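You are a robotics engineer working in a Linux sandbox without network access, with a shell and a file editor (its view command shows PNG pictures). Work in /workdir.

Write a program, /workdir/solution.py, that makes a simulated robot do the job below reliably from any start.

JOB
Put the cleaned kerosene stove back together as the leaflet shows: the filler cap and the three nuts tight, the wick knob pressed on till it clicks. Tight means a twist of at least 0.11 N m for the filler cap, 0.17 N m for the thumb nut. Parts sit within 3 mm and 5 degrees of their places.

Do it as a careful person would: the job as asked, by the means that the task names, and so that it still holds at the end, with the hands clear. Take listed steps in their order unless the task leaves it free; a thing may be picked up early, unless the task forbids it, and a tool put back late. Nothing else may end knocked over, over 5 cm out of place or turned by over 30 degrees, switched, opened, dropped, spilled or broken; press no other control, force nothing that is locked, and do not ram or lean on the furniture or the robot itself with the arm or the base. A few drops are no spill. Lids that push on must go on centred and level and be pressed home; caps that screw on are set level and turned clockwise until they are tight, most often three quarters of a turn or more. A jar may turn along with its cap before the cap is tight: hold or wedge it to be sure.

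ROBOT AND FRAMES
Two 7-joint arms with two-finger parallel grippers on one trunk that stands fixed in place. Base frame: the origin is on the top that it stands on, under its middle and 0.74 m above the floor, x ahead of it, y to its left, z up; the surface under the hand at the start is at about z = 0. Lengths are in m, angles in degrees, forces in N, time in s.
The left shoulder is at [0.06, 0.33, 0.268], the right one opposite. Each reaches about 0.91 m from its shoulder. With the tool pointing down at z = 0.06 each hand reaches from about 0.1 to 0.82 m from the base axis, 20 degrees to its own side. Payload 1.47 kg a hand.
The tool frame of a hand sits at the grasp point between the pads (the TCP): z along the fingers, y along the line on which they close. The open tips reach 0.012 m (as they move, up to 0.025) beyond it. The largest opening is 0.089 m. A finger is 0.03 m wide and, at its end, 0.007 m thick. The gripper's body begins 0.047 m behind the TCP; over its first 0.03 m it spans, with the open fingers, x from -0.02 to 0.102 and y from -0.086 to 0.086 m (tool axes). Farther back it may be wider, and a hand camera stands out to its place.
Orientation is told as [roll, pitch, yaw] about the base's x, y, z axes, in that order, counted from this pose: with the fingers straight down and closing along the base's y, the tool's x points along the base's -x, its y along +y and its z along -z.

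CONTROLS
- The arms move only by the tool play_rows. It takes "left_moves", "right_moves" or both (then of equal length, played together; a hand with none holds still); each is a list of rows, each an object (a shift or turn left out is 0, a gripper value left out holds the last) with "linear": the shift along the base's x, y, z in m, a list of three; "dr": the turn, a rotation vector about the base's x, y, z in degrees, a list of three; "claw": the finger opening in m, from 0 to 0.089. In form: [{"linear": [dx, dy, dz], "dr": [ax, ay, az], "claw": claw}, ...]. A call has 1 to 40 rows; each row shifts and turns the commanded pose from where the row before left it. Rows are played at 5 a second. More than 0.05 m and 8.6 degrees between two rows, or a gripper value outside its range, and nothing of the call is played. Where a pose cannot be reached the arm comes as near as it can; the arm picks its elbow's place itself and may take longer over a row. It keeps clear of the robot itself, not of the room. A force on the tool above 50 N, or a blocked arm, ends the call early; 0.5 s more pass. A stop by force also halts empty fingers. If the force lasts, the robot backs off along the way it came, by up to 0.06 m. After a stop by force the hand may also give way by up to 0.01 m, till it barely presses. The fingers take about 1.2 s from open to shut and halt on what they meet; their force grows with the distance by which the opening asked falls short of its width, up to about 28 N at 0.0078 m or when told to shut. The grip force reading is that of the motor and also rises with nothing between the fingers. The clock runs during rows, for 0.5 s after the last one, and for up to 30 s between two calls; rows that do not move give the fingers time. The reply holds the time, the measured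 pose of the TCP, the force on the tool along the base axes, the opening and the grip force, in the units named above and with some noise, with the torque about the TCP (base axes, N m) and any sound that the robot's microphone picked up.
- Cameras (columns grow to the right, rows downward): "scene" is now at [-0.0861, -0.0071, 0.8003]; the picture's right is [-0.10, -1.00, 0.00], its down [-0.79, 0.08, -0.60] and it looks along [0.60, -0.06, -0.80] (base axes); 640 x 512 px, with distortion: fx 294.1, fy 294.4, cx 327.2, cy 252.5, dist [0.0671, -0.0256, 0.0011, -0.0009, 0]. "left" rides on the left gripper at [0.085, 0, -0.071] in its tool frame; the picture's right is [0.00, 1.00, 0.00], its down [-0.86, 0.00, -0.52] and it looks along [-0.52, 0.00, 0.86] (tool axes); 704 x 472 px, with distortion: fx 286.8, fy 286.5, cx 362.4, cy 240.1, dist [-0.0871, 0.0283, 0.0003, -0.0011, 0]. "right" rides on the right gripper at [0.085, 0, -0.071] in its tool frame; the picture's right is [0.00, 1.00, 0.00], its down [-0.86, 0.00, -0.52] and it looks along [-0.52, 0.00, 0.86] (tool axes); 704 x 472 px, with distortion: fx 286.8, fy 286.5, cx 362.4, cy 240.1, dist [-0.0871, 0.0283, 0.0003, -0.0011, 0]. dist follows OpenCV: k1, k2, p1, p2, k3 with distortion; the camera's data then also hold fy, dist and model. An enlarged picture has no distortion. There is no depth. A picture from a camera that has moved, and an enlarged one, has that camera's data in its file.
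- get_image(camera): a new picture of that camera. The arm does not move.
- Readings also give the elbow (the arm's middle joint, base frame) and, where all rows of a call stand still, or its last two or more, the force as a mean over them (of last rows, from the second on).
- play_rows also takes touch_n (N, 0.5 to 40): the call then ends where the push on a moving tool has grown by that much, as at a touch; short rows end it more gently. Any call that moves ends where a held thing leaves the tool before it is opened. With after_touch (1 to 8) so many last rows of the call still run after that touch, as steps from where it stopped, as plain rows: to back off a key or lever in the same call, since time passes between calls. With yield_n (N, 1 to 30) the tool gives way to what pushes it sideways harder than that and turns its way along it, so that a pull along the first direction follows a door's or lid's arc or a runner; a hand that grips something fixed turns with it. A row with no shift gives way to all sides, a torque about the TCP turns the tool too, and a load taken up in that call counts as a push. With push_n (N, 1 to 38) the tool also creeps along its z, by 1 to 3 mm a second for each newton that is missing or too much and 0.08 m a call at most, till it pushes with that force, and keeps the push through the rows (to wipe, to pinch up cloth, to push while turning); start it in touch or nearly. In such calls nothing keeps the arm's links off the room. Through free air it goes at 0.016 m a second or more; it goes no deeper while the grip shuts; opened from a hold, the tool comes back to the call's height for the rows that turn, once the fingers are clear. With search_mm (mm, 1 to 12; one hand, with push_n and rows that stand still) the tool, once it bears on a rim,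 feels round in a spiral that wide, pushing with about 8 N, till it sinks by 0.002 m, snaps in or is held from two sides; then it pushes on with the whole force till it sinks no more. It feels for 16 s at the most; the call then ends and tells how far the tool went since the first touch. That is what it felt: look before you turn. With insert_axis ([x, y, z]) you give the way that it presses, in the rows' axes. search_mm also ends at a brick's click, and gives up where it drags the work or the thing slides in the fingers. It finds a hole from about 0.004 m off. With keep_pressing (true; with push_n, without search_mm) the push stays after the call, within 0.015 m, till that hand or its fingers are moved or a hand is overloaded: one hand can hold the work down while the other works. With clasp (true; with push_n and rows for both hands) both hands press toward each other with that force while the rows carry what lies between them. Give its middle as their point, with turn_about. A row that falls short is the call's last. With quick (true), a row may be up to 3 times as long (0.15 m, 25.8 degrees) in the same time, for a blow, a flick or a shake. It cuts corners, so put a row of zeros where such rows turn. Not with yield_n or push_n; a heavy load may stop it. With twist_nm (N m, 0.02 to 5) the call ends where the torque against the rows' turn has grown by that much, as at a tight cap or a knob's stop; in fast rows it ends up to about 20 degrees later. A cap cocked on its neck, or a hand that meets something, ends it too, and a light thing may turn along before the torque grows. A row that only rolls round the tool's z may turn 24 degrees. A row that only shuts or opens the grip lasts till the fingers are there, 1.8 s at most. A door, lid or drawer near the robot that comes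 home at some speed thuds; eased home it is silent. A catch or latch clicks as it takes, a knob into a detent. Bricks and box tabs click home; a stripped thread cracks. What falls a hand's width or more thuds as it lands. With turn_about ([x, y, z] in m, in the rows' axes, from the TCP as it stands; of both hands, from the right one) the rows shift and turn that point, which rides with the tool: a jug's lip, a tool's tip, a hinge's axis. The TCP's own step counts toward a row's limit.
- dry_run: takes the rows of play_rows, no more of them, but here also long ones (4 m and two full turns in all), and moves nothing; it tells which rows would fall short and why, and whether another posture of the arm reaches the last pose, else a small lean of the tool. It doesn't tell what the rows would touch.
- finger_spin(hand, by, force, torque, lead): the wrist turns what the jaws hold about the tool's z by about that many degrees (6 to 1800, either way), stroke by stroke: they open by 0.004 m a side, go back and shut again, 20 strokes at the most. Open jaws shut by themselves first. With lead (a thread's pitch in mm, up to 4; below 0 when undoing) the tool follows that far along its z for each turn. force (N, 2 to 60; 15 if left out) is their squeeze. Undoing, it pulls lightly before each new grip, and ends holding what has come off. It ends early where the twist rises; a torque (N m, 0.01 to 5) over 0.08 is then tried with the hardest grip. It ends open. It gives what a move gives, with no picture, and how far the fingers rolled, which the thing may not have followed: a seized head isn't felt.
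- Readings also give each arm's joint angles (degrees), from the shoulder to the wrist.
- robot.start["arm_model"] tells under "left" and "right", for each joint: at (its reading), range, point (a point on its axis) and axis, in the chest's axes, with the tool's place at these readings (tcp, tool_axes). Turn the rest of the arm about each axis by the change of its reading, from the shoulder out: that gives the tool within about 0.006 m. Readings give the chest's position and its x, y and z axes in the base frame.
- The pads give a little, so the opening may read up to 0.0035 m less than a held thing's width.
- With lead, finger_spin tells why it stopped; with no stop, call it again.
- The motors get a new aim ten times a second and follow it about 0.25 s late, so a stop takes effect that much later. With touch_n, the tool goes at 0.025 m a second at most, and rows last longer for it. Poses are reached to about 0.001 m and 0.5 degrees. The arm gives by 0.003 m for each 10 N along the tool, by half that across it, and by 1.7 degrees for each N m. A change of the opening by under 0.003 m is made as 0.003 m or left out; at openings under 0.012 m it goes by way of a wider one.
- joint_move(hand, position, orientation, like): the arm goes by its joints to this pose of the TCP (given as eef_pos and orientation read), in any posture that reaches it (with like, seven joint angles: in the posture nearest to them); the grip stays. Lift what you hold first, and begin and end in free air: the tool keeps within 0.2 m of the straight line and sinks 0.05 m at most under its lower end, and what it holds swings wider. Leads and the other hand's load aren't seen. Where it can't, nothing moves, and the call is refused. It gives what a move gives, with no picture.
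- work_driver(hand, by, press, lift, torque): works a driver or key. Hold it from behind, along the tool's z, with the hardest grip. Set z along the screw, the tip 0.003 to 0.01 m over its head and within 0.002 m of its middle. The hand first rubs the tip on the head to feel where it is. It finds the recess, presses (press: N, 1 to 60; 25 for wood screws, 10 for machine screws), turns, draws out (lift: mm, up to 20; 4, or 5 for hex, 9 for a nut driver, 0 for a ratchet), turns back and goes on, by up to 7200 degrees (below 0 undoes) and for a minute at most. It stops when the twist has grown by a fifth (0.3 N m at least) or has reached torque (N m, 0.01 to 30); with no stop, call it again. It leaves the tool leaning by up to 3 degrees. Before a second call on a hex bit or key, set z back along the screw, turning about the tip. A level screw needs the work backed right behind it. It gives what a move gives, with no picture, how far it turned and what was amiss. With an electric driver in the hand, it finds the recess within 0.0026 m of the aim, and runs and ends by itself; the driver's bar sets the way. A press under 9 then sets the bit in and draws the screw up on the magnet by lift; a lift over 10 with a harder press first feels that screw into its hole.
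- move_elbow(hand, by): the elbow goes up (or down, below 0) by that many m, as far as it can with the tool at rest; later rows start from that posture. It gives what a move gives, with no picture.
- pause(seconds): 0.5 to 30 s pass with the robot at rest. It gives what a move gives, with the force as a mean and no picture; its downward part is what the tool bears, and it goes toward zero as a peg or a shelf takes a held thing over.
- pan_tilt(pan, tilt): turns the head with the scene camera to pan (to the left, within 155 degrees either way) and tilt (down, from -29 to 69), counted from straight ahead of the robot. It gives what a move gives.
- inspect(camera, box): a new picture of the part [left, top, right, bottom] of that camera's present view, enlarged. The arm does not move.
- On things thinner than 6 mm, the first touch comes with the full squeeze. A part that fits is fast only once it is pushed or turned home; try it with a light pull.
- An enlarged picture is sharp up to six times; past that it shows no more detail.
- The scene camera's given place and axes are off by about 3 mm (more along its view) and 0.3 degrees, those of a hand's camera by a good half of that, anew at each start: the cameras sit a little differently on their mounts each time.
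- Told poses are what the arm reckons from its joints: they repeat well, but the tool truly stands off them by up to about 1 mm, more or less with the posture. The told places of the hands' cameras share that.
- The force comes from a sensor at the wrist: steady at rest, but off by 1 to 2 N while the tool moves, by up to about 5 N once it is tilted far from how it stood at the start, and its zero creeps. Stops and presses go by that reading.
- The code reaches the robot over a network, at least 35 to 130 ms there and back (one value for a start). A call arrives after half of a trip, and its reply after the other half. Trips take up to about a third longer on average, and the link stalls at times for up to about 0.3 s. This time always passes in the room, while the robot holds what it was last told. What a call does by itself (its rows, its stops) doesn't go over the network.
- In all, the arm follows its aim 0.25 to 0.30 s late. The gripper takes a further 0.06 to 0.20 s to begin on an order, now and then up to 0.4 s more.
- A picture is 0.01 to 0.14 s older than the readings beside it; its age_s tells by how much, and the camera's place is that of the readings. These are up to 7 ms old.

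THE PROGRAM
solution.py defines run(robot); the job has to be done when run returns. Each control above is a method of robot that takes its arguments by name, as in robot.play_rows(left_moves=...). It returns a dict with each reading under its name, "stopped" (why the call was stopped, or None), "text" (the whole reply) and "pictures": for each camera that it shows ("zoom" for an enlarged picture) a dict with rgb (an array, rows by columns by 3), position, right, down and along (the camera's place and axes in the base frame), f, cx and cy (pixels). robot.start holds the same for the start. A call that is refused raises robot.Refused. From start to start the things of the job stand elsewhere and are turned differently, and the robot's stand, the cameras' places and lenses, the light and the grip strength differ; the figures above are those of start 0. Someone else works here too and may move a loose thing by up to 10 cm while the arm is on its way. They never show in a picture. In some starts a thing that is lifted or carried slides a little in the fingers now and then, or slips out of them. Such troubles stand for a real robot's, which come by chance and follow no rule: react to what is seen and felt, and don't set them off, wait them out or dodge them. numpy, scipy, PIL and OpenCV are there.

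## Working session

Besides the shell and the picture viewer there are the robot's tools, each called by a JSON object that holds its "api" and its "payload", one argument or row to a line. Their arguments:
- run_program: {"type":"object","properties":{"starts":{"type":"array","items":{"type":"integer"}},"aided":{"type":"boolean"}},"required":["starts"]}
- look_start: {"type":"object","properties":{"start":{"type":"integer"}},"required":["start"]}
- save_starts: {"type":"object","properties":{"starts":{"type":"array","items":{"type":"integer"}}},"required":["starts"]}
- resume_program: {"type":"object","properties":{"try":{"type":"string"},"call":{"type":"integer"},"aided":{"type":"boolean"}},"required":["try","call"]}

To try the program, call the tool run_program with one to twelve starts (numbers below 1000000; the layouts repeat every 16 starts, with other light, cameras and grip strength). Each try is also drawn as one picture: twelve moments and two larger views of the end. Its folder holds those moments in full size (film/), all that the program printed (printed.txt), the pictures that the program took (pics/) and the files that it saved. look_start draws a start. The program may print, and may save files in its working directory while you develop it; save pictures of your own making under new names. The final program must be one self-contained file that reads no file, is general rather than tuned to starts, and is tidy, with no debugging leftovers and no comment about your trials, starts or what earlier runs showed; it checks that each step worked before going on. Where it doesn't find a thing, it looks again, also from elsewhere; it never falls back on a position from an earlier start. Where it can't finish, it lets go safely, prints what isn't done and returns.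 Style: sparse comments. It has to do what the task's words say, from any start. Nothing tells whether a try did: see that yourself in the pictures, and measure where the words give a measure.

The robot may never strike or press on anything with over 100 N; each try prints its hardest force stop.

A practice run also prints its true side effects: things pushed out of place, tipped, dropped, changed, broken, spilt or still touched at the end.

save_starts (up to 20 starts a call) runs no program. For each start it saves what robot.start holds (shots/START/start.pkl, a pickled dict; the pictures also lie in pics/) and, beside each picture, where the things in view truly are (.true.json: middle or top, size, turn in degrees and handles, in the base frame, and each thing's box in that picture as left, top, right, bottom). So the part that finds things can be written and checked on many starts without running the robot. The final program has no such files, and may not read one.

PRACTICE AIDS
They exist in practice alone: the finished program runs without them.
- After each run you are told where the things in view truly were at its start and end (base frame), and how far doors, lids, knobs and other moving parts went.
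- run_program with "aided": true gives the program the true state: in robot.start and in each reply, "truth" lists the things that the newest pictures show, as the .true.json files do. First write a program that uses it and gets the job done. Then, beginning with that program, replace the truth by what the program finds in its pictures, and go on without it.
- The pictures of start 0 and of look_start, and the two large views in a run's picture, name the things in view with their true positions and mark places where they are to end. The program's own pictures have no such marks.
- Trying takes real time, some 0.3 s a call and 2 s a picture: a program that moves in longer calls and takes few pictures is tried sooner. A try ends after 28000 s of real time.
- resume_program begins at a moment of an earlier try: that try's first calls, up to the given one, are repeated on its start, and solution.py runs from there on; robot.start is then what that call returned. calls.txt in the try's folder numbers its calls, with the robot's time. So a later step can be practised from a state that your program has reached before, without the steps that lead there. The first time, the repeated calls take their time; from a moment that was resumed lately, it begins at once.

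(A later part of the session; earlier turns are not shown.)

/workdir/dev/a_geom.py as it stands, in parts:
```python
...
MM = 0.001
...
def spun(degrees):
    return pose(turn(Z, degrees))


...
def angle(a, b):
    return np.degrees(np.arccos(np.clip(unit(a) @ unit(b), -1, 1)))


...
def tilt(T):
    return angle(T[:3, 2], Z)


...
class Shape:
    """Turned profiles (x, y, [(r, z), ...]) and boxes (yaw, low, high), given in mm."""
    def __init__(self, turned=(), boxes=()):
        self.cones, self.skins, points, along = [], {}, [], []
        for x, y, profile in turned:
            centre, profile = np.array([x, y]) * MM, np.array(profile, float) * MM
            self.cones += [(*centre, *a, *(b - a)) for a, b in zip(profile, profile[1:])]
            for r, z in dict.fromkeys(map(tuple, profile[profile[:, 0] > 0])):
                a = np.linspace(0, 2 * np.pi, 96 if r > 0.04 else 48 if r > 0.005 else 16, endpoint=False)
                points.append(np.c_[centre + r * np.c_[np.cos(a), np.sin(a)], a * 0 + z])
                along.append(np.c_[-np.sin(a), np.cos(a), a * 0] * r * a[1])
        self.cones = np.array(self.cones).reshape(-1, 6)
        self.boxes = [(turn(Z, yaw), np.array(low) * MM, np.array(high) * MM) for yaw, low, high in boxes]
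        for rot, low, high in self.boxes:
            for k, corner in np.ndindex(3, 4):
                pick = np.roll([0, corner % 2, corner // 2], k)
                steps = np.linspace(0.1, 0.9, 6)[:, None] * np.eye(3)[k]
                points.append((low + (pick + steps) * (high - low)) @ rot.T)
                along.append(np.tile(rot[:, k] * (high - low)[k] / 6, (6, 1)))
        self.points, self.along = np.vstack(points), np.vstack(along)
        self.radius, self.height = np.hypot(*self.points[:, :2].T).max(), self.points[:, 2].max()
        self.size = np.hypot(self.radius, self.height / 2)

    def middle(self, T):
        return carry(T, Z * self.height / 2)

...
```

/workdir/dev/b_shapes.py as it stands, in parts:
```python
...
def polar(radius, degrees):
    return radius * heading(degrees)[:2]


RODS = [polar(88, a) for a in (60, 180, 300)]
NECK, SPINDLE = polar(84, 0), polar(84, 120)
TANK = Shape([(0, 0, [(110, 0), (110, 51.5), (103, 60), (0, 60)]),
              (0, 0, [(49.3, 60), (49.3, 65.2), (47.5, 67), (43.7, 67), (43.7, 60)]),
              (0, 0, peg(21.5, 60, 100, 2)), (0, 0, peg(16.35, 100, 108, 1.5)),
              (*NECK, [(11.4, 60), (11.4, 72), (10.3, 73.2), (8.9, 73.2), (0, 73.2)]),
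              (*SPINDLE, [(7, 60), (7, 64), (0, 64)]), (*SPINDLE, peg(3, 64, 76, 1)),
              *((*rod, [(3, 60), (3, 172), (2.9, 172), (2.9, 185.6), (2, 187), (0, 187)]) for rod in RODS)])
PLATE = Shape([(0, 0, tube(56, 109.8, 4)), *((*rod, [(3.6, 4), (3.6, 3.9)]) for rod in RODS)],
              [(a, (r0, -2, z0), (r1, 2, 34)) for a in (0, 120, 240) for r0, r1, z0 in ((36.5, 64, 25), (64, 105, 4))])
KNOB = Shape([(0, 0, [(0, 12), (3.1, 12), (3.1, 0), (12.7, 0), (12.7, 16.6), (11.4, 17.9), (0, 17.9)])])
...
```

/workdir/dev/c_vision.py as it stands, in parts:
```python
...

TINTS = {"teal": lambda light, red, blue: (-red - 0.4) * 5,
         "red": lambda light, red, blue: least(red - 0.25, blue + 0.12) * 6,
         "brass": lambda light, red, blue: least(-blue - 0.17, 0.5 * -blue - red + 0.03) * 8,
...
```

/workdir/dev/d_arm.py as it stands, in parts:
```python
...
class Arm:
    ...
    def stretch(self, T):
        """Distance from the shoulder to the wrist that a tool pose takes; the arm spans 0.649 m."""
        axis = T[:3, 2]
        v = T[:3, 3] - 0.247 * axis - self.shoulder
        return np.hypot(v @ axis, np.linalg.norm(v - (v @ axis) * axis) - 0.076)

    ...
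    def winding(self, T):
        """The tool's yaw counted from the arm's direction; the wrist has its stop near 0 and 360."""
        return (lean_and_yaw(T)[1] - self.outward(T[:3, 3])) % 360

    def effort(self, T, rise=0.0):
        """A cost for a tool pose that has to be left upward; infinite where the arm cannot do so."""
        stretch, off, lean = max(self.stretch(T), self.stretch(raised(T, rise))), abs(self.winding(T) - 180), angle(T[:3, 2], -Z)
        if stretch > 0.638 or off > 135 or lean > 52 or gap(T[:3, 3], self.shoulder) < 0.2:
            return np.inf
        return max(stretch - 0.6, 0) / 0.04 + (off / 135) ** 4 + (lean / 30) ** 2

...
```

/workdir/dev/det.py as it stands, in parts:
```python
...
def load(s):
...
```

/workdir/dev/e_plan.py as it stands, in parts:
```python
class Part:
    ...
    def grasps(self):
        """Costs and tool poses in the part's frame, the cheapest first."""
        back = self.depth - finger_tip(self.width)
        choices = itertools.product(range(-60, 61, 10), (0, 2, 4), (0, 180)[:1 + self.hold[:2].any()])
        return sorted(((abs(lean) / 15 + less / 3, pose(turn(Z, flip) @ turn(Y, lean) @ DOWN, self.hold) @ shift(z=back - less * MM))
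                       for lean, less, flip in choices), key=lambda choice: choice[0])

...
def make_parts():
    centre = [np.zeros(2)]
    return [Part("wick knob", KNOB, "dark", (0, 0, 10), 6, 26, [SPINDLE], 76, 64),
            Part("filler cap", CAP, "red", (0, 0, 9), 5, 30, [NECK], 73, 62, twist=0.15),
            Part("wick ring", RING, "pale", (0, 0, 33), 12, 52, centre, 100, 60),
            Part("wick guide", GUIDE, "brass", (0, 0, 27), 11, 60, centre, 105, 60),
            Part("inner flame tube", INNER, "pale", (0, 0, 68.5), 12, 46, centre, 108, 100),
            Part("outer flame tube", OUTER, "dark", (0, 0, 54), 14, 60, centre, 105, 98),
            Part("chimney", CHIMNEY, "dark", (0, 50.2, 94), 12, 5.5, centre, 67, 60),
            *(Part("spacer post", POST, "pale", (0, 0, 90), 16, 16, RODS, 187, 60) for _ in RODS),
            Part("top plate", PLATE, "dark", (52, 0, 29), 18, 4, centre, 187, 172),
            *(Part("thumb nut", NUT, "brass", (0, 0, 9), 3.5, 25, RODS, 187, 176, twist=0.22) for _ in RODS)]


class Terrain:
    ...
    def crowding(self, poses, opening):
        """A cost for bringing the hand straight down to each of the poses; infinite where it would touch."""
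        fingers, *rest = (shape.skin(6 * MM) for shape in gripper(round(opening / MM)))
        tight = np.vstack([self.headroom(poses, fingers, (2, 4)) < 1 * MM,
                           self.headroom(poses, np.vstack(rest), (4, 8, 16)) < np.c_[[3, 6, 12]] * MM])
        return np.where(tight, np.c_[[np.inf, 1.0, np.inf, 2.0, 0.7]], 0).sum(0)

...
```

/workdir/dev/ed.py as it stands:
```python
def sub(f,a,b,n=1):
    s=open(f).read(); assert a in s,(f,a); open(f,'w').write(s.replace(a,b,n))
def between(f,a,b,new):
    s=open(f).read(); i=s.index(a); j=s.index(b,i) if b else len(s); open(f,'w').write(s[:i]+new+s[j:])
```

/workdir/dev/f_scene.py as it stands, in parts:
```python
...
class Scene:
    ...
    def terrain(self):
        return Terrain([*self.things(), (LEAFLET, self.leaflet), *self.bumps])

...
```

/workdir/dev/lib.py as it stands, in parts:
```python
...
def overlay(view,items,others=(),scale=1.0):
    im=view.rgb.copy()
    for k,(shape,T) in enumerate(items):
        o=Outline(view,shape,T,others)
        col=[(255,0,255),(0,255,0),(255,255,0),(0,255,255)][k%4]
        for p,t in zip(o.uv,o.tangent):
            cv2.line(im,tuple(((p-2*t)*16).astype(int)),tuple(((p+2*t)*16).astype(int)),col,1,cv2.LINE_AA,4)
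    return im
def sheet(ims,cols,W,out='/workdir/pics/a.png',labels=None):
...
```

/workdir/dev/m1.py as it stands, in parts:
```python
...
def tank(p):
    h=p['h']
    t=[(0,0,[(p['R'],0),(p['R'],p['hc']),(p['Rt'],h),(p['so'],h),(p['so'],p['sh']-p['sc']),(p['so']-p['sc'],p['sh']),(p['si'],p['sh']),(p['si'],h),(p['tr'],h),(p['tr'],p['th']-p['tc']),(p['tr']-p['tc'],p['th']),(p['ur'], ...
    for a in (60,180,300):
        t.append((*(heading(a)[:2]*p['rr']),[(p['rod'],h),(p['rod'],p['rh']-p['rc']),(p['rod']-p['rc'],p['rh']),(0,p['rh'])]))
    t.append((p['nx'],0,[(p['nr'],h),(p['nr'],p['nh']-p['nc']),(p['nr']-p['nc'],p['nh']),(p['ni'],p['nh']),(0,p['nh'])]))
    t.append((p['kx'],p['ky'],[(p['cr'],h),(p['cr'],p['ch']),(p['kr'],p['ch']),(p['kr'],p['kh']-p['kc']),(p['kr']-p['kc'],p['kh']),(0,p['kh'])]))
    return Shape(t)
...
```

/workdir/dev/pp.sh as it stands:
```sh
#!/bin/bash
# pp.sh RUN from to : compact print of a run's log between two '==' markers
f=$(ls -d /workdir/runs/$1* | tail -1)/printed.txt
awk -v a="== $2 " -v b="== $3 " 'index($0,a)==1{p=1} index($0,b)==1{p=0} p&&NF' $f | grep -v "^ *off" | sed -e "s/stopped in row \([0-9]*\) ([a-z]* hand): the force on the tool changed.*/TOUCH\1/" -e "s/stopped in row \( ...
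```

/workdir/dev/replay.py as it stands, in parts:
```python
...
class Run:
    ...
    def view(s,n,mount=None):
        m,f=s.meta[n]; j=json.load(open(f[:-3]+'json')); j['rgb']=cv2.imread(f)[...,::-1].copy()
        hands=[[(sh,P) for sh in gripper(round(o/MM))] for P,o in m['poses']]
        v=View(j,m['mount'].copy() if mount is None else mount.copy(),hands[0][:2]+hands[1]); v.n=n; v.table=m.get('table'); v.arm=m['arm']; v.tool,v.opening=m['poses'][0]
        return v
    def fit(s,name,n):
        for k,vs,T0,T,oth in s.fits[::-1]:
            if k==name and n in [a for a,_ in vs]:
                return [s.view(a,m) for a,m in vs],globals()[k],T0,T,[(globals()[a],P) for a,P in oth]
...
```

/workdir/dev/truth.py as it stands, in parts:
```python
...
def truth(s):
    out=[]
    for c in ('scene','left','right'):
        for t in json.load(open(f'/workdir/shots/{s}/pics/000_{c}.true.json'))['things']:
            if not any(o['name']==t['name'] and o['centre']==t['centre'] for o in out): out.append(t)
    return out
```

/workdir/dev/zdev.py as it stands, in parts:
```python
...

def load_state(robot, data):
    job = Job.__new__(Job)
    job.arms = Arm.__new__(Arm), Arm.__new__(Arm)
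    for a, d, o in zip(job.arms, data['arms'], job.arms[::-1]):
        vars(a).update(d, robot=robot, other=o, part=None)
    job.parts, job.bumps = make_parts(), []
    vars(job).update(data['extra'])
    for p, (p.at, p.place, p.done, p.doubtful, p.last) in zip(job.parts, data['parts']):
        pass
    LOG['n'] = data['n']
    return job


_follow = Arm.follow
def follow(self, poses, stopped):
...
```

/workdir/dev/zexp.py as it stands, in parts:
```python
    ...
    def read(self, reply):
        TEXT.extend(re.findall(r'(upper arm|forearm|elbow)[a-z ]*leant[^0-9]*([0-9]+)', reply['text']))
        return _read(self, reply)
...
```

```bash
cd /workdir/dev; cat zexp.py | head -50; cat lib.py | head -30; cat truth.py; python3 - <<'E'
import pickle
s=pickle.load(open('/workdir/shots/0/start.pkl','rb'))
import numpy as np
m=s['arm_model']['left']
for k,v in m.items(): print(k, np.round(v,3).tolist() if not isinstance(v,str) else v)
print([k for k in s])
E
```

```text
def run(robot):
    job = Scene(robot)
    def note(arm, tag, r=None):
        r2 = robot.get_image(camera='scene')
        L = [(t['centre'][:2], t['yaw'], t['tilt']) for t in r2.get('truth') or [] if 'leaflet' in t['name']]
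        print(arm.name[0], tag, (arm.pose[:3, 3] * 1e3).round().astype(int).tolist(), arm.joints[:4], L, TEXT[-1:] )
        TEXT.clear()
    TEXT = []
    _read = Arm.read
    def read(self, reply):
        TEXT.extend(re.findall(r'(upper arm|forearm|elbow)[a-z ]*leant[^0-9]*([0-9]+)', reply['text']))
        return _read(self, reply)
    Arm.read = read
    for arm in job.arms:
        s = arm.side
        note(arm, 'start')
        for x, y, z in ((0.5, 0.33, 0.33), (0.5, 0.5, 0.3), (0.42, 0.6, 0.2), (0.62, 0.56, 0.2), (0.7, 0.54, 0.16), (0.72, 0.54, 0.1)):
            arm.play(arm.path(upright(180, (x, y * s, z)), 0.03)); arm.settle()
            note(arm, 'go')
        arm.read(robot.move_elbow(hand=arm.name, by=0.1)); note(arm, 'up')
        arm.aim = arm.pose
        for x, y, z in ((0.7, 0.45, 0.17), (0.7, 0.3, 0.17), (0.72, 0.2, 0.22), (0.55, 0.1, 0.25)):
            arm.play(arm.path(upright(180, (x, y * s, z)), 0.03)); arm.settle()
            note(arm, 'go')
        arm.read(robot.move_elbow(hand=arm.name, by=0.1)); note(arm, 'up')
        arm.aim = arm.pose
        arm.play(arm.path(upright(180, (0.45, 0.4 * s, 0.35)), 0.03)); arm.settle(); note(arm, 'back')
    print('\n' * 900)
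import glob,pickle,sys,os,time
_d=os.path.dirname(__file__)
for _f in sorted(glob.glob(_d+'/[a-y]_*.py')): exec(compile(open(_f).read(),_f,'exec'))
np.set_printoptions(precision=4,suppress=True,linewidth=200)
def overlay(view,items,others=(),scale=1.0):
    im=view.rgb.copy()
    for k,(shape,T) in enumerate(items):
        o=Outline(view,shape,T,others)
        col=[(255,0,255),(0,255,0),(255,255,0),(0,255,255)][k%4]
        for p,t in zip(o.uv,o.tangent):
            cv2.line(im,tuple(((p-2*t)*16).astype(int)),tuple(((p+2*t)*16).astype(int)),col,1,cv2.LINE_AA,4)
    return im
def sheet(ims,cols,W,out='/workdir/pics/a.png',labels=None):
    H=int(W*474/704); rows=(len(ims)+cols-1)//cols
    m=np.zeros((H*rows,W*cols,3),np.uint8)
    for k,im in enumerate(ims):
        s=min(W/im.shape[1],H/im.shape[0])
        im=cv2.resize(im,None,fx=s,fy=s,interpolation=cv2.INTER_AREA)[:H,:W].copy()
        if labels: cv2.putText(im,str(labels[k]),(3,14),cv2.FONT_HERSHEY_SIMPLEX,0.45,(255,255,0),1,cv2.LINE_AA)
        m[(k//cols)*H:(k//cols)*H+im.shape[0],(k%cols)*W:(k%cols)*W+im.shape[1]]=im
    cv2.imwrite(out,m[...,::-1])
def dimfit(views,make,par,free,T,dofs,mounts=(),reaches=(12,8,5,3,2,2),slop=0.5):
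    """joint fit of dimensions, pose, camera mounts and a shift per arm posture (sigma slop mm)"""
    par=dict(par); T=T.copy()
    key=lambda v:tuple(np.round(v.tool[:3,3]/0.01))+tuple(np.round(v.tool[:3,0],1))
    groups=sorted({key(v) for v in views})
    for v in views:
        if not hasattr(v,'slop'): v.slop=np.zeros(3)
    for reach in reaches:
        sh=make(par); A=[];b=[];w=[]; shs=[]
import json,glob
def truth(s):
    out=[]
    for c in ('scene','left','right'):
        for t in json.load(open(f'/workdir/shots/{s}/pics/000_{c}.true.json'))['things']:
            if not any(o['name']==t['name'] and o['centre']==t['centre'] for o in out): out.append(t)
    return out
at [60.84, -23.51, -21.95, 115.56, -8.6, 86.44, -138.9]
range [[-175.0, 175.0], [-116.0, 118.0], [-175.0, 175.0], [-3.0, 181.0], [-175.0, 175.0], [-95.0, 178.0], [-175.0, 175.0]]
point [[0.06, 0.33, 0.0], [0.06, 0.33, 0.0], [0.003, 0.432, 0.269], [0.042, 0.403, 0.288], [0.311, 0.184, 0.343], [0.311, 0.184, 0.343], [0.368, 0.134, 0.246]]
axis [[0.0, 0.0, -1.0], [0.873, 0.487, 0.0], [0.194, -0.348, -0.917], [0.643, 0.751, -0.149], [-0.752, 0.656, 0.062], [0.657, 0.754, 0.0], [-0.0, 0.0, 1.0]]Traceback (most recent call last):
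  File "<stdin>", line 5, in <module>
    return _wrapfunc(a, 'round', decimals=decimals, out=out)
    return _wrapit(obj, method, *args, **kwds)
    result = getattr(arr, method)(*args, **kwds)
numpy._core._exceptions._UFuncOutputCastingError: Cannot cast ufunc 'multiply' output from dtype('float64') to dtype('bool') with casting rule 'same_kind'
```

```bash
cd /workdir/dev; python3 - <<'E'
from truth import truth
import numpy as np
for t in truth(0):
    if any(k in t['name'] for k in ('inner','leaflet','tank','nut','plate')): print({k:v for k,v in t.items() if k!='box'})
for n in range(16):
    L=[t for t in truth(n) if 'leaflet' in t['name']]
    if L:
        t=L[0]; a=np.radians(t['yaw']-90); R=np.array([[np.cos(a),-np.sin(a)],[np.sin(a),np.cos(a)]])
        print(n,t['centre'],t['yaw'],[(t['centre'][:2]+R@[0.097-0.135,y]).round(3).tolist() for y in (-0.21,0.21)])
E
grep -A3 "^== 4" /workdir/runs/017_start43/printed.txt | head -5; grep "REPORT inner" /workdir/runs/017_start*/printed.txt
```

```text
{'name': 'kerosene stove tank', 'centre': [0.447, 0.013, 0.094], 'size': [0.22, 0.22, 0.187], 'yaw': 91.0, 'tilt': 0, 'foot_top_z': [0.0, 0.187]}
{'name': 'inner flame tube', 'centre': [0.656, -0.465, 0.021], 'size': [0.046, 0.046, 0.07], 'yaw': 67.0, 'tilt': 87, 'foot_top_z': [-0.013, 0.056]}
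{'name': 'stove top plate', 'centre': [0.468, 0.287, 0.035], 'size': [0.217, 0.22, 0.034], 'yaw': 94.0, 'tilt': 0, 'foot_top_z': [0.018, 0.052]}
{'name': 'thumb nut', 'centre': [0.651, 0.254, 0.011], 'size': [0.025, 0.024, 0.014], 'yaw': -132.0, 'tilt': 41, 'foot_top_z': [-0.006, 0.027]}
{'name': 'thumb nut', 'centre': [0.562, 0.436, 0.009], 'size': [0.025, 0.024, 0.014], 'yaw': 122.0, 'tilt': 17, 'foot_top_z': [-0.003, 0.02]}
{'name': 'thumb nut', 'centre': [0.62, 0.2, 0.015], 'size': [0.025, 0.024, 0.014], 'yaw': 91.0, 'tilt': 0, 'foot_top_z': [0.008, 0.022]}
{'name': 'stove leaflet', 'centre': [0.187, -0.044, 0.133], 'size': [0.42, 0.193, 0.265], 'yaw': 85.0, 'tilt': 0, 'foot_top_z': [0.0, 0.265]}
0 [0.187, -0.044, 0.133] 85.0 [[0.131, -0.25], [0.167, 0.169]]
1 [0.202, 0.034, 0.133] 86.0 [[0.149, -0.173], [0.179, 0.246]]
2 [0.241, 0.152, 0.133] 90.0 [[0.203, -0.058], [0.203, 0.362]]
4 [0.216, 0.024, 0.133] 84.0 [[0.156, -0.181], [0.2, 0.237]]
5 [0.177, 0.031, 0.133] 91.0 [[0.143, -0.18], [0.135, 0.24]]
6 [0.259, 0.028, 0.133] 88.0 [[0.214, -0.181], [0.228, 0.239]]
7 [0.228, 0.16, 0.133] 90.0 [[0.19, -0.05], [0.19, 0.37]]
8 [0.188, -0.02, 0.133] 94.0 [[0.165, -0.232], [0.135, 0.187]]
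11 [0.229, 0.026, 0.133] 94.0 [[0.206, -0.186], [0.176, 0.233]]
14 [0.229, -0.106, 0.133] 90.0 [[0.191, -0.316], [0.191, 0.104]]
15 [0.234, 0.025, 0.133] 80.0 [[0.16, -0.175], [0.233, 0.238]]
== 4 inner flame tube t None
  #351 r n3  [618.4, 12.6, 231.5] [0.1, -0.4, -112.0] F [-0.3, 1.1, -0.8] T [-0.15, -0.03, 0.02] w 0.0691 0.1  
  #352 r n15  [625.5, -318.5, 125.9] [-0.1, 10.1, -176.1] F [-0.6, 1.3, -0.6] T [-0.18, -0.1, -0.02] w 0.0562 0.0  
    fit INNER [353] d [ 0.27  -2.821 -1.057] r [ 0. -0.  0.] sway [-0.  0. -0.] sup [0.78]
/workdir/runs/017_start33/printed.txt:REPORT inner flame tube: [-1 -1  0] t0/0
/workdir/runs/017_start35/printed.txt:REPORT inner flame tube: [0 2 0] t0/0
/workdir/runs/017_start36/printed.txt:REPORT inner flame tube: [-2 -1  0] t0/0
/workdir/runs/017_start41/printed.txt:REPORT inner flame tube: [-1  0  0] t0/0
/workdir/runs/017_start43/printed.txt:REPORT inner flame tube: [1 1 0] t0/0
/workdir/runs/017_start44/printed.txt:REPORT inner flame tube: [0 1 0] t0/0
```

View /workdir/runs/017_start43/film.png

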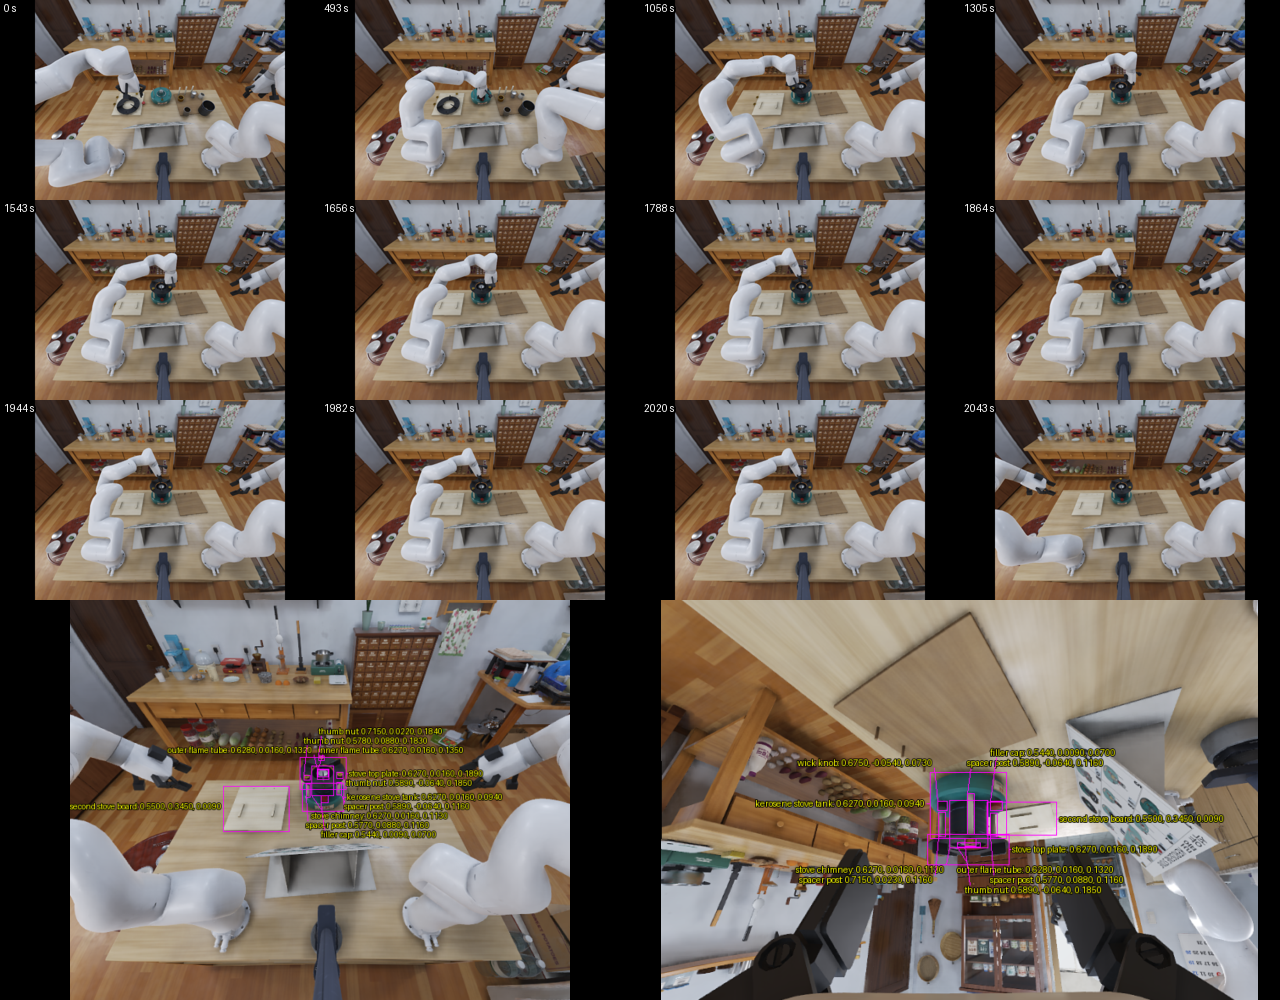

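```bash
cd /workdir/dev; cat replay.py; ./pp.sh 017_start43 4 5 | tail -32; grep -h REPORT /workdir/runs/017_start*/printed.txt | grep -o "inner flame tube: [^;]*;" 
```

```text
exec(open('/workdir/dev/lib.py').read().replace("__file__","'/workdir/dev/lib.py'"))
import json
class Run:
    def __init__(s,name):
        s.dir=sorted(glob.glob('/workdir/runs/%s*'%name))[-1]
        d=pickle.load(open(s.dir+'/log.pkl','rb')); s.fits=d['fits'] or []; s.log=d
        files=sorted(glob.glob(s.dir+'/pics/*_zoom.png'),key=lambda f:int(f.split('/')[-1].split('_')[0]))
        s.meta={m['n']:(m,f) for m,f in zip(d['views'],files)}
    def view(s,n,mount=None):
        m,f=s.meta[n]; j=json.load(open(f[:-3]+'json')); j['rgb']=cv2.imread(f)[...,::-1].copy()
        hands=[[(sh,P) for sh in gripper(round(o/MM))] for P,o in m['poses']]
        v=View(j,m['mount'].copy() if mount is None else mount.copy(),hands[0][:2]+hands[1]); v.n=n; v.table=m.get('table'); v.arm=m['arm']; v.tool,v.opening=m['poses'][0]
        return v
    def fit(s,name,n):
        for k,vs,T0,T,oth in s.fits[::-1]:
            if k==name and n in [a for a,_ in vs]:
                return [s.view(a,m) for a,m in vs],globals()[k],T0,T,[(globals()[a],P) for a,P in oth]
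    def show(s,ns,cols=2,W=704,crop=None):
        ims=[]
        for n in ns:
            im=None
            for k,vs,T0,T,oth in s.fits:
                for a,m in vs:
                    if a==n:
                        v=s.view(a,m)
                        if im is not None: v.rgb=im
                        im=overlay(v,[(globals()[k],T)],[(globals()[a],P) for a,P in oth])
            ims.append(im if im is not None else s.view(n).rgb)
        sheet(ims,cols,W,labels=ns)
if __name__=='__main__':
    Run(sys.argv[1]).show([int(a) for a in sys.argv[4:]],int(sys.argv[2]),int(sys.argv[3]))
 #360 r n10 [628.6 19.9 284.7] [-0.3 10.2 -152.0] F [-0.2 1.2 -1.3] Tz-0.02 w 0.0457 
 fit TANK [361] d [ 0.419 0.702 -0. ] r [ 0. 0. -0.18] sup [0.65]
 fit TANK [361 362] d [ 0.04 0.016 -0. ] r [ 0. -0. 0.003] sup [0.65 0.66]
 fit TANK [363] d [ 0. -0. -0.] r [0. 0. 0.] sway [-1.233 0.044 -0. ] sup [0.83]
 fit INNER [362 363] d [0.48 0.999 0.735] r [-0.218 -0.128 -0.003] sup [0.56 0.68]
 #364 r n1 [628.5 18.7 284.3] [-0.2 10.2 -152.0] F [-0.4 1.2 -1.4] Tz-0.02 w 0.0457 
 #365 r n17 {t5.0} [629.1 18.8 202.5] [-0.2 10.2 -152.0] F [-0.6 1.1 -1.3] Tz-0.02 w 0.0457 
 #366 r n2 [629.2 18.5 202.9] [-0.2 10.2 -152.0] F [-0.5 1.1 -1.3] Tz-0.02 w 0.0457 
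 fit TANK [367] d [ 0.093 -0.382 -0. ] r [ 0. -0. 0.095] sup [0.68]
 fit TANK [367 368] d [ 0.115 -0.03 -0. ] r [ 0. -0. 0.028] sup [0.67 0.66]
 fit TANK [369] d [ 0. -0. -0.] r [ 0. 0. -0.] sway [-1.275 0.097 -0. ] sup [0.81]
 fit INNER [368 369] d [ 1.211 0.954 -0.028] r [ 0.53 -0.667 0.005] sup [0.68 0.42]
 #370 r n1 [628.7 18.4 202.6] [0.1 9.2 -151.9] F [-0.5 1.1 -1.3] Tz-0.01 w 0.0457 
 #371 r n2 [628.7 18.3 202.7] [0.1 9.2 -151.9] F [-0.5 1.1 -1.4] Tz-0.01 w 0.0457 
 #372 r n4 [628.1 18.0 190.9] [0.1 9.2 -151.9] F [-0.4 1.2 -1.2] Tz-0.01 w 0.0457 
 #373 r n7 {t4} [628.4 17.9 181.9] [0.1 9.2 -152.0] F [-0.6 1.2 -1.2] Tz-0.01 w 0.0457 
 #374 r n2 [628.5 17.9 182.1] [0.1 9.2 -151.9] F [-0.8 1.1 -1.3] Tz-0.01 w 0.0457 
 entered 5.2762 [ 0.183 -0.395 2.715]
 load [-0.3 0. 0.1] height 2.7237
 #375 r n3 {t3} [628.6 18.2 175.9] [0.1 9.3 -151.9] F [-0.2 1.3 -1.5] Tz-0.01 w 0.0457 
 #376 r n2 [628.7 18.1 176.1] [0.0 9.2 -152.0] F [-0.3 1.2 -1.2] Tz-0.01 w 0.0457 
 load [0.2 0.1 0.2] height -3.2762
 #377 r n1 {t3} [628.7 18.1 176.1] [0.1 9.2 -152.0] F [-0.5 1.2 -1.2] Tz-0.01 w 0.0457 
 short -3.2762
 #378 r n2 [628.7 18.1 176.1] [0.1 9.2 -152.0] F [-0.5 1.5 -1.2] Tz-0.02 w 0.0457 
 #379 r n1 [628.7 18.1 176.1] [0.0 9.3 -152.0] F [-0.3 1.3 -0.5] Tz-0.01 w 0.0551 
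 #380 r n5 {t18} [629.2 17.7 201.9] [0.0 9.3 -151.9] F [-0.4 1.2 -1.0] Tz-0.01 w 0.0551 
 #381 r n3 [628.2 18.0 227.1] [0.0 9.3 -152.0] F [-0.6 1.1 -1.0] Tz-0.01 w 0.0551 
 fit INNER [382 383] d [-0.288 0.04 -4.319] r [ 0.168 -0.155 -0.008] sup [0.86 0.61]
 examine [ 0.236 -0.171 -4.319] 0.2 0.7229 0.3420
REPORT inner flame tube: [1 1 0] t0/0
STATE 5 call 384
inner flame tube: [0 0 1] t85/87;
inner flame tube: [-1  0 -4] t0/0;
inner flame tube: [ 1  1 -1] t86/87;
inner flame tube: [-2 -2 -3] t3/0;
inner flame tube: [-1 -1 -4] t0/0;
inner flame tube: [-4  2 -4] t3/0;
inner flame tube: [ 0  4 -4] t0/0;
inner flame tube: [ 0  1 -4] t0/0;
```

```bash
cd /workdir/dev; python3 - <<'E'
exec(open('replay.py').read().split("if __name__")[0])
r=Run('017_start43'); 
ims=[r.view(n).rgb for n in (353,382,383)]
vs,sh,T0,T,oth=r.fit('INNER',383)
ims.append(overlay(vs[1],[(sh,T)],oth))
sheet(ims,2,640)
E
```

```text
(no output)
```

View /workdir/pics/a.png

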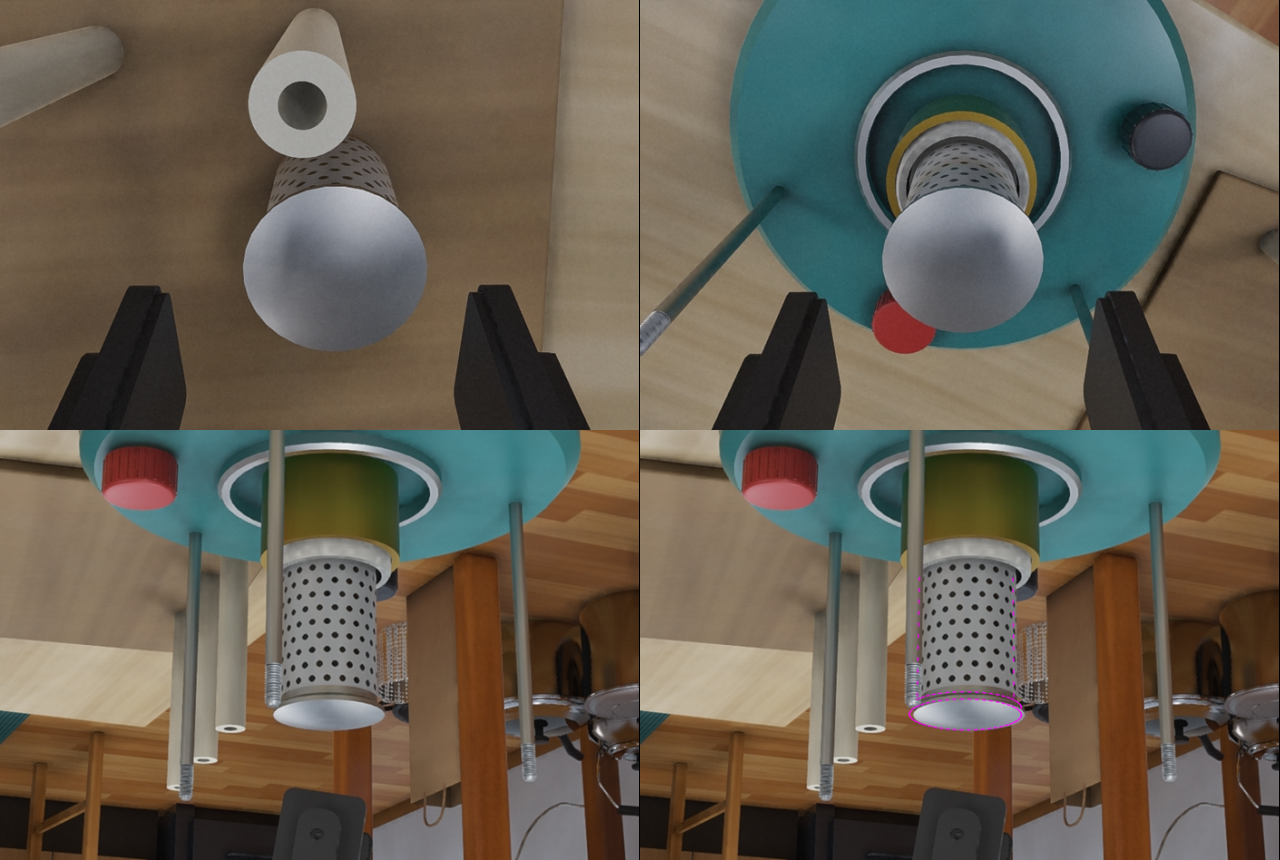

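```bash
cd /workdir/dev; ./pp.sh 017_start43 11 12 | grep -E "twist|TRUE|stroke" | sed -n '1,40p' | cut -c1-150; ./pp.sh 017_start43 1 2 | grep -E "twist|TRUE|stroke" | cut -c1-150
```

```text
 TRUE kerosene stove tank [0.631 0.019 0.094] -82.0 0 [0.0 0.187]
 TRUE thumb nut [0.577 0.088 0.189] 119.0 0 [0.182 0.196]
 stroke 90 [ 43.752 -76.078 182.416]
 #653 l n19 {'twist_nm': 0.22} [576.4 88.4 212.3] [-0.3 0.1 118.4] F [-2.5 0.4 5.7] Tz0.01 w 0.0248 
 TRUE kerosene stove tank [0.631 0.019 0.094] -82.0 0 [0.0 0.187]
 TRUE thumb nut [0.577 0.088 0.189] 29.0 0 [0.182 0.196]
 stroke 210 [ 44.063 -76.105 178.001]
 #669 l n40 {'twist_nm': 0.22} [576.1 88.3 207.9] [-0.4 0.3 42.9] F [-1.2 -3.1 4.0] Tz0.01 w 0.0245 
 #670 l n3 {'twist_nm': 0.22} [575.9 88.4 207.8] [-0.5 -0.1 27.6] F [-0.6 -1.2 4.0] Tz0.02 w 0.0245 
 TRUE kerosene stove tank [0.631 0.019 0.094] -82.0 0 [0.0 0.187]
 TRUE thumb nut [0.577 0.088 0.188] 177.0 0 [0.181 0.195]
 stroke 210 [ 44.087 -76.277 177.5 ]
 #678 l n40 {'twist_nm': 0.22} [575.7 87.9 207.4] [0.1 -0.5 42.8] F [-4.2 0.7 4.9] Tz0.03 w 0.0248 
 #679 l n3 {'twist_nm': 0.22} [575.6 88.1 207.3] [0.1 -0.5 27.7] F [-4.0 0.8 5.2] Tz0.01 w 0.0248 
 TRUE kerosene stove tank [0.631 0.019 0.094] -82.0 0 [0.0 0.187]
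 TRUE thumb nut [0.577 0.088 0.188] -34.0 0 [0.181 0.195]
 stroke 210 [ 43.966 -76.455 178.1 ]
 #687 l n40 {'twist_nm': 0.22} [575.4 88.0 208.2] [-0.3 -0.4 42.5] F [-0.3 -2.3 4.3] Tz0.02 w 0.0248 
 #688 l n3 {'twist_nm': 0.22} [575.3 88.2 208.2] [-0.2 -0.4 27.7] F [-0.5 -1.7 4.2] Tz0.01 w 0.0248 
 TRUE kerosene stove tank [0.631 0.019 0.094] -82.0 0 [0.0 0.187]
 TRUE thumb nut [0.577 0.088 0.187] 116.0 0 [0.18 0.194]
 stroke 210 [ 44.189 -76.24 178.1 ]
 #694 l n40 {'twist_nm': 0.22} [576.1 88.0 208.2] [0.1 0.0 43.0] F [-2.9 0.2 4.7] Tz0.02 w 0.0248 
 #695 l n3 {'twist_nm': 0.22} [576.0 88.2 208.2] [0.1 0.0 28.2] F [-2.7 -0.7 4.3] Tz0.02 w 0.0248 
 TRUE kerosene stove tank [0.631 0.019 0.094] -82.0 0 [0.0 0.187]
 TRUE thumb nut [0.577 0.088 0.186] -93.0 0 [0.179 0.193]
 stroke 210 [ 44.149 -76.237 177.601]
 #703 l n40 {'twist_nm': 0.22} [575.6 87.8 207.9] [-0.1 0.4 42.7] F [-5.8 0.7 6.3] Tz0.02 w 0.0241 
 #704 l n3 {'twist_nm': 0.22} [575.5 88.2 207.8] [-0.2 0.6 27.8] F [-4.8 0.5 5.6] Tz0.02 w 0.0241 
 TRUE kerosene stove tank [0.631 0.019 0.094] -82.0 0 [0.0 0.187]
 TRUE thumb nut [0.577 0.088 0.186] 62.0 0 [0.179 0.193]
 stroke 210 [ 43.749 -76.52 177.8 ]
 #711 l n40 {'twist_nm': 0.22} [576.1 87.9 207.6] [0.4 0.3 42.8] F [-5.3 -0.3 6.5] Tz0.02 w 0.0241 
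 #712 l n3 {'twist_nm': 0.22} [575.9 88.1 207.6] [0.4 0.3 28.1] F [-5.7 1.2 7.0] Tz0.02 w 0.0241 
 TRUE kerosene stove tank [0.631 0.019 0.094] -82.0 0 [0.0 0.187]
 TRUE thumb nut [0.577 0.088 0.185] -150.0 0 [0.178 0.192]
 stroke 210 [ 43.967 -76.274 178. ]
 #720 l n40 {'twist_nm': 0.22} [576.1 88.1 208.1] [-0.1 0.3 43.0] F [-3.4 0.8 4.7] Tz0.02 w 0.0245 
 #721 l n3 {'twist_nm': 0.22} [576.0 88.3 208.0] [-0.1 0.4 28.1] F [-3.3 0.2 4.6] Tz0.01 w 0.0245 
 TRUE kerosene stove tank [0.631 0.019 0.094] -82.0 0 [0.0 0.187]
 stroke 50 [84.699 -0.061 64.1 ]
 #181 l n11 {'twist_nm': 0.15} [547.4 7.8 92.6] [-0.2 0.0 18.0] F [-2.2 1.3 3.1] Tz0.02 w 0.031 
 TRUE kerosene stove tank [0.631 0.019 0.094] -82.0 0 [0.0 0.187]
 TRUE filler cap [0.547 0.007 0.076] -139.0 0 [0.068 0.084]
 stroke 50 [84.565 -0.358 63.7 ]
 #187 l n11 {'twist_nm': 0.15} [547.7 7.8 92.2] [0.3 -0.1 18.4] F [-1.8 1.4 3.5] Tz0.02 w 0.0302 
 TRUE kerosene stove tank [0.631 0.019 0.094] -82.0 0 [0.0 0.187]
 TRUE filler cap [0.547 0.007 0.075] 172.0 0 [0.067 0.083]
 stroke 50 [84.36 -0.316 64.7 ]
 #193 l n11 {'twist_nm': 0.15} [547.7 8.0 93.3] [-0.1 -0.1 18.3] F [-1.8 1.8 3.3] Tz0.03 w 0.031 
 TRUE kerosene stove tank [0.631 0.019 0.094] -82.0 0 [0.0 0.187]
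 TRUE filler cap [0.547 0.007 0.075] 123.0 0 [0.067 0.083]
 stroke 50 [84.459 -0.238 63.4 ]
 #199 l n11 {'twist_nm': 0.15} [547.6 7.9 91.9] [0.0 0.0 18.3] F [-1.1 0.4 3.9] Tz0.03 w 0.031 
 TRUE kerosene stove tank [0.631 0.019 0.094] -82.0 0 [0.0 0.187]
 TRUE filler cap [0.547 0.007 0.074] 73.0 0 [0.066 0.082]
 stroke 50 [84.414 -0.396 64.501]
 #205 l n11 {'twist_nm': 0.15} [547.9 7.8 92.9] [0.2 0.1 18.4] F [-1.5 1.5 3.3] Tz0.02 w 0.031 
 TRUE kerosene stove tank [0.631 0.019 0.094] -82.0 0 [0.0 0.187]
 TRUE filler cap [0.547 0.007 0.074] 23.0 0 [0.066 0.082]
 stroke 50 [84.338 -0.114 64.2 ]
 #211 l n11 {'twist_nm': 0.15} [547.8 7.8 92.7] [0.2 0.0 18.2] F [0.1 0.1 3.1] Tz0.01 w 0.0302 
 TRUE kerosene stove tank [0.631 0.019 0.094] -82.0 0 [0.0 0.187]
 TRUE filler cap [0.547 0.007 0.074] -27.0 0 [0.066 0.082]
 stroke 50 [84.63 -0.08 63.6 ]
 #217 l n11 {'twist_nm': 0.15} [547.6 7.8 92.2] [0.1 -0.1 17.9] F [-1.3 0.9 3.3] Tz0.02 w 0.031 
 TRUE kerosene stove tank [0.631 0.019 0.094] -82.0 0 [0.0 0.187]
 TRUE filler cap [0.547 0.007 0.073] -78.0 0 [0.065 0.081]
 stroke 50 [84.023 -0.417 64.4 ]
 #223 l n11 {'twist_nm': 0.15} [548.2 8.0 92.8] [-0.2 -0.1 18.1] F [-1.9 0.9 3.4] Tz0.01 w 0.031 
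 TRUE kerosene stove tank [0.631 0.019 0.094] -82.0 0 [0.0 0.187]
 TRUE filler cap [0.547 0.007 0.073] -127.0 0 [0.065 0.081]
 stroke 50 [84.258 -0.365 64.5 ]
 #229 l n11 {'twist_nm': 0.15} [547.8 8.1 93.0] [-0.4 0.0 18.0] F [-2.4 1.2 2.8] Tz0.0 w 0.031 
 TRUE kerosene stove tank [0.631 0.019 0.094] -82.0 0 [0.0 0.187]
 TRUE filler cap [0.547 0.007 0.072] -177.0 0 [0.064 0.08]
 stroke 50 [83.931 -0.675 63.4 ]
 #236 l n11 {'twist_nm': 0.15} [548.5 8.1 91.9] [-0.3 0.1 18.3] F [-0.3 0.4 2.0] Tz0.0 w 0.0302 
 TRUE kerosene stove tank [0.631 0.019 0.094] -82.0 0 [0.0 0.187]
 TRUE filler cap [0.547 0.007 0.072] 133.0 0 [0.064 0.08]
 stroke 50 [84.384 -0.076 64.101]
 #244 l n11 {'twist_nm': 0.15} [547.7 7.6 92.6] [0.3 -0.2 18.2] F [-1.8 0.8 2.9] Tz0.03 w 0.0302 
 TRUE kerosene stove tank [0.631 0.019 0.094] -82.0 0 [0.0 0.187]
 TRUE filler cap [0.547 0.007 0.071] 84.0 0 [0.063 0.079]
 stroke 50 [84.187 -0.244 64.3 ]
 #250 l n11 {'twist_nm': 0.15} [547.9 7.8 92.9] [0.3 0.3 18.4] F [0.2 0.2 3.4] Tz0.02 w 0.031 
 TRUE kerosene stove tank [0.631 0.019 0.094] -82.0 0 [0.0 0.187]
 TRUE filler cap [0.547 0.007 0.071] 34.0 0 [0.063 0.079]
 stroke 50 [84.376 -0.063 64. ]
 #256 l n11 {'twist_nm': 0.15} [547.9 7.8 92.3] [0.3 0.1 18.0] F [-1.4 0.6 2.9] Tz0.02 w 0.031 
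 TRUE kerosene stove tank [0.631 0.019 0.094] -82.0 0 [0.0 0.187]
 TRUE filler cap [0.547 0.007 0.071] -16.0 0 [0.063 0.079]
 stroke 50 [84.508 -0.047 63.8 ]
 #262 l n11 {'twist_nm': 0.15} [547.6 7.7 92.3] [0.3 0.3 18.1] F [-0.8 -0.3 2.7] Tz0.04 w 0.031 
 TRUE kerosene stove tank [0.631 0.019 0.094] -82.0 0 [0.0 0.187]
 TRUE filler cap [0.548 0.007 0.07] -66.0 0 [0.062 0.078]
 stroke 50 [84.623 -0.066 64.5 ]
 #268 l n11 {'twist_nm': 0.15} [547.3 8.1 93.3] [-0.1 0.2 51.7] F [0.6 -0.2 0.1] Tz-0.16 w 0.031 TWIST5
 TRUE kerosene stove tank [0.631 0.019 0.094] -82.0 0 [0.0 0.187]
 TRUE filler cap [0.548 0.007 0.07] -82.0 0 [0.062 0.078]
```

```bash
cd /workdir/dev; cp [a-y]_*.py old/; python3 - <<'E'
from ed import *
sub('a_geom.py','''        self.cones, self.skins, points, along = [], {}, [], []
''','''        self.given, self.cones, self.skins, points, along = (turned, boxes), [], {}, [], []
''')
sub('a_geom.py','''    def middle(self, T):''','''    def joined(self, other, at):
        """This shape with another one standing upright at a point of it."""
        (x, y, z), (turned, boxes) = at / MM, other.given
        return Shape([*self.given[0], *((x + u, y + v, np.add(profile, [0, z])) for u, v, profile in turned)],
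                     [*self.given[1], *((yaw, low + z * Z, high + z * Z) for yaw, low, high in boxes)])

    def middle(self, T):''')
sub('b_shapes.py','(60, 180, 300)]','(30, 150, 270)]')
sub('b_shapes.py','polar(84, 0), polar(84, 120)','polar(84, 90), polar(84, 210)')
sub('b_shapes.py','for a in (0, 120, 240) for r0','for a in (90, 210, 330) for r0')
between('b_shapes.py','INNER =','OUTER =','''INNER = Shape([(0, 0, [(0, 63), (17, 63), (17, 0), (20, 0), (20, 63)]), (0, 0, [(20, 63), (23, 63), (23, 66), (0, 70)])])
''')
sub('c_vision.py','''TINTS = {"teal": lambda light, red, blue: (-red - 0.4) * 5,
         "red"''','''TINTS = {"red"''')
sub('e_plan.py','(0, 0, 68.5), 12, 46','(0, 0, 64.5), 12, 46')
sub('e_plan.py','(52, 0, 29), 18, 4, centre','(0, 70.75, 29), 16, 68.5, centre')
sub('e_plan.py','twist=0.15','twist=0.11'); sub('e_plan.py','twist=0.22','twist=0.17')
E
cat > t10.py <<'E'
exec(open('/workdir/dev/lib.py').read().replace("__file__","'/workdir/dev/lib.py'"))
LOG={}
src=open('/workdir/dev/zdev.py').read(); exec(src[src.index('def load_state'):src.index('_follow =')])
def old(f):
    job=load_state(None,pickle.load(open(f,'rb')))
    job.tank=job.tank@spun(-90); job.stove=TANK
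    for p in job.parts:
        if p.place is not None: p.place=spun(90)@p.place
        if p.shape is PLATE and p.at is not None: p.at=p.at@spun(-90)
    return job
if __name__=='__main__':
    job=old('/workdir/runs/017_start32/state_4.pkl'); p=job.parts[4]; ter=job.terrain(); arm=job.arms[1]
    print(p.shape.middle(p.at),p.at[:3,2],tilt(p.at)); print([(q.name,q.at[:3,3].round(3)) for q in job.parts[5:10]])
    for cost,g in p.grasps():
        poses=np.array([p.at@spun(a)@g for a in p.spins])
        eff=np.array([arm.effort(P,0.045) for P in poses]); cr=ter.crowding(poses,p.opening)
        lean=np.array([angle(P[:3,2],-Z) for P in poses]); ok=lean<52
        if ok.any(): print(round(cost,1),round(angle(g[:3,2],-Z)),'eff ok',np.isfinite(eff).sum(),'crowd ok',(np.isfinite(cr)&ok).sum(),'both',np.isfinite(eff+cr).sum(),'minlean',lean.min().round(),'stretch',round(arm.stretch(poses[lean.argmin()]),3),'wind',round(arm.winding(poses[lean.argmin()])))
E
python3 t10.py
```

```text
[ 0.6542 -0.464   0.0214] [ 0.8972 -0.4342  0.0806] 85.37593596729964
[('outer flame tube', array([ 0.367, -0.262,  0.008])), ('chimney', array([ 0.415, -0.459,  0.007])), ('spacer post', array([ 0.595, -0.306,  0.008])), ('spacer post', array([ 0.596, -0.236,  0.008])), ('spacer post', array([ 0.596, -0.374,  0.008]))]
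2.7 40 eff ok 0 crowd ok 1 both 0 minlean 45.0 stretch 0.766 wind 348
2.7 40 eff ok 0 crowd ok 0 both 0 minlean 45.0 stretch 0.766 wind 168
3.3 40 eff ok 0 crowd ok 1 both 0 minlean 45.0 stretch 0.768 wind 348
3.3 40 eff ok 0 crowd ok 0 both 0 minlean 45.0 stretch 0.768 wind 168
3.3 50 eff ok 0 crowd ok 1 both 0 minlean 35.0 stretch 0.724 wind 348
3.3 50 eff ok 0 crowd ok 1 both 0 minlean 35.0 stretch 0.724 wind 168
4.0 60 eff ok 0 crowd ok 2 both 0 minlean 25.0 stretch 0.68 wind 348
4.0 50 eff ok 0 crowd ok 2 both 0 minlean 35.0 stretch 0.725 wind 348
4.0 40 eff ok 0 crowd ok 2 both 0 minlean 45.0 stretch 0.769 wind 348
4.0 40 eff ok 0 crowd ok 0 both 0 minlean 45.0 stretch 0.769 wind 168
4.0 50 eff ok 0 crowd ok 2 both 0 minlean 35.0 stretch 0.725 wind 168
4.0 60 eff ok 0 crowd ok 2 both 0 minlean 25.0 stretch 0.68 wind 168
4.7 60 eff ok 0 crowd ok 3 both 0 minlean 25.0 stretch 0.681 wind 348
4.7 50 eff ok 0 crowd ok 3 both 0 minlean 35.0 stretch 0.726 wind 348
4.7 50 eff ok 0 crowd ok 3 both 0 minlean 35.0 stretch 0.726 wind 168
4.7 60 eff ok 0 crowd ok 3 both 0 minlean 25.0 stretch 0.681 wind 168
5.3 60 eff ok 0 crowd ok 3 both 0 minlean 25.0 stretch 0.681 wind 348
5.3 60 eff ok 0 crowd ok 3 both 0 minlean 25.0 stretch 0.681 wind 168
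```

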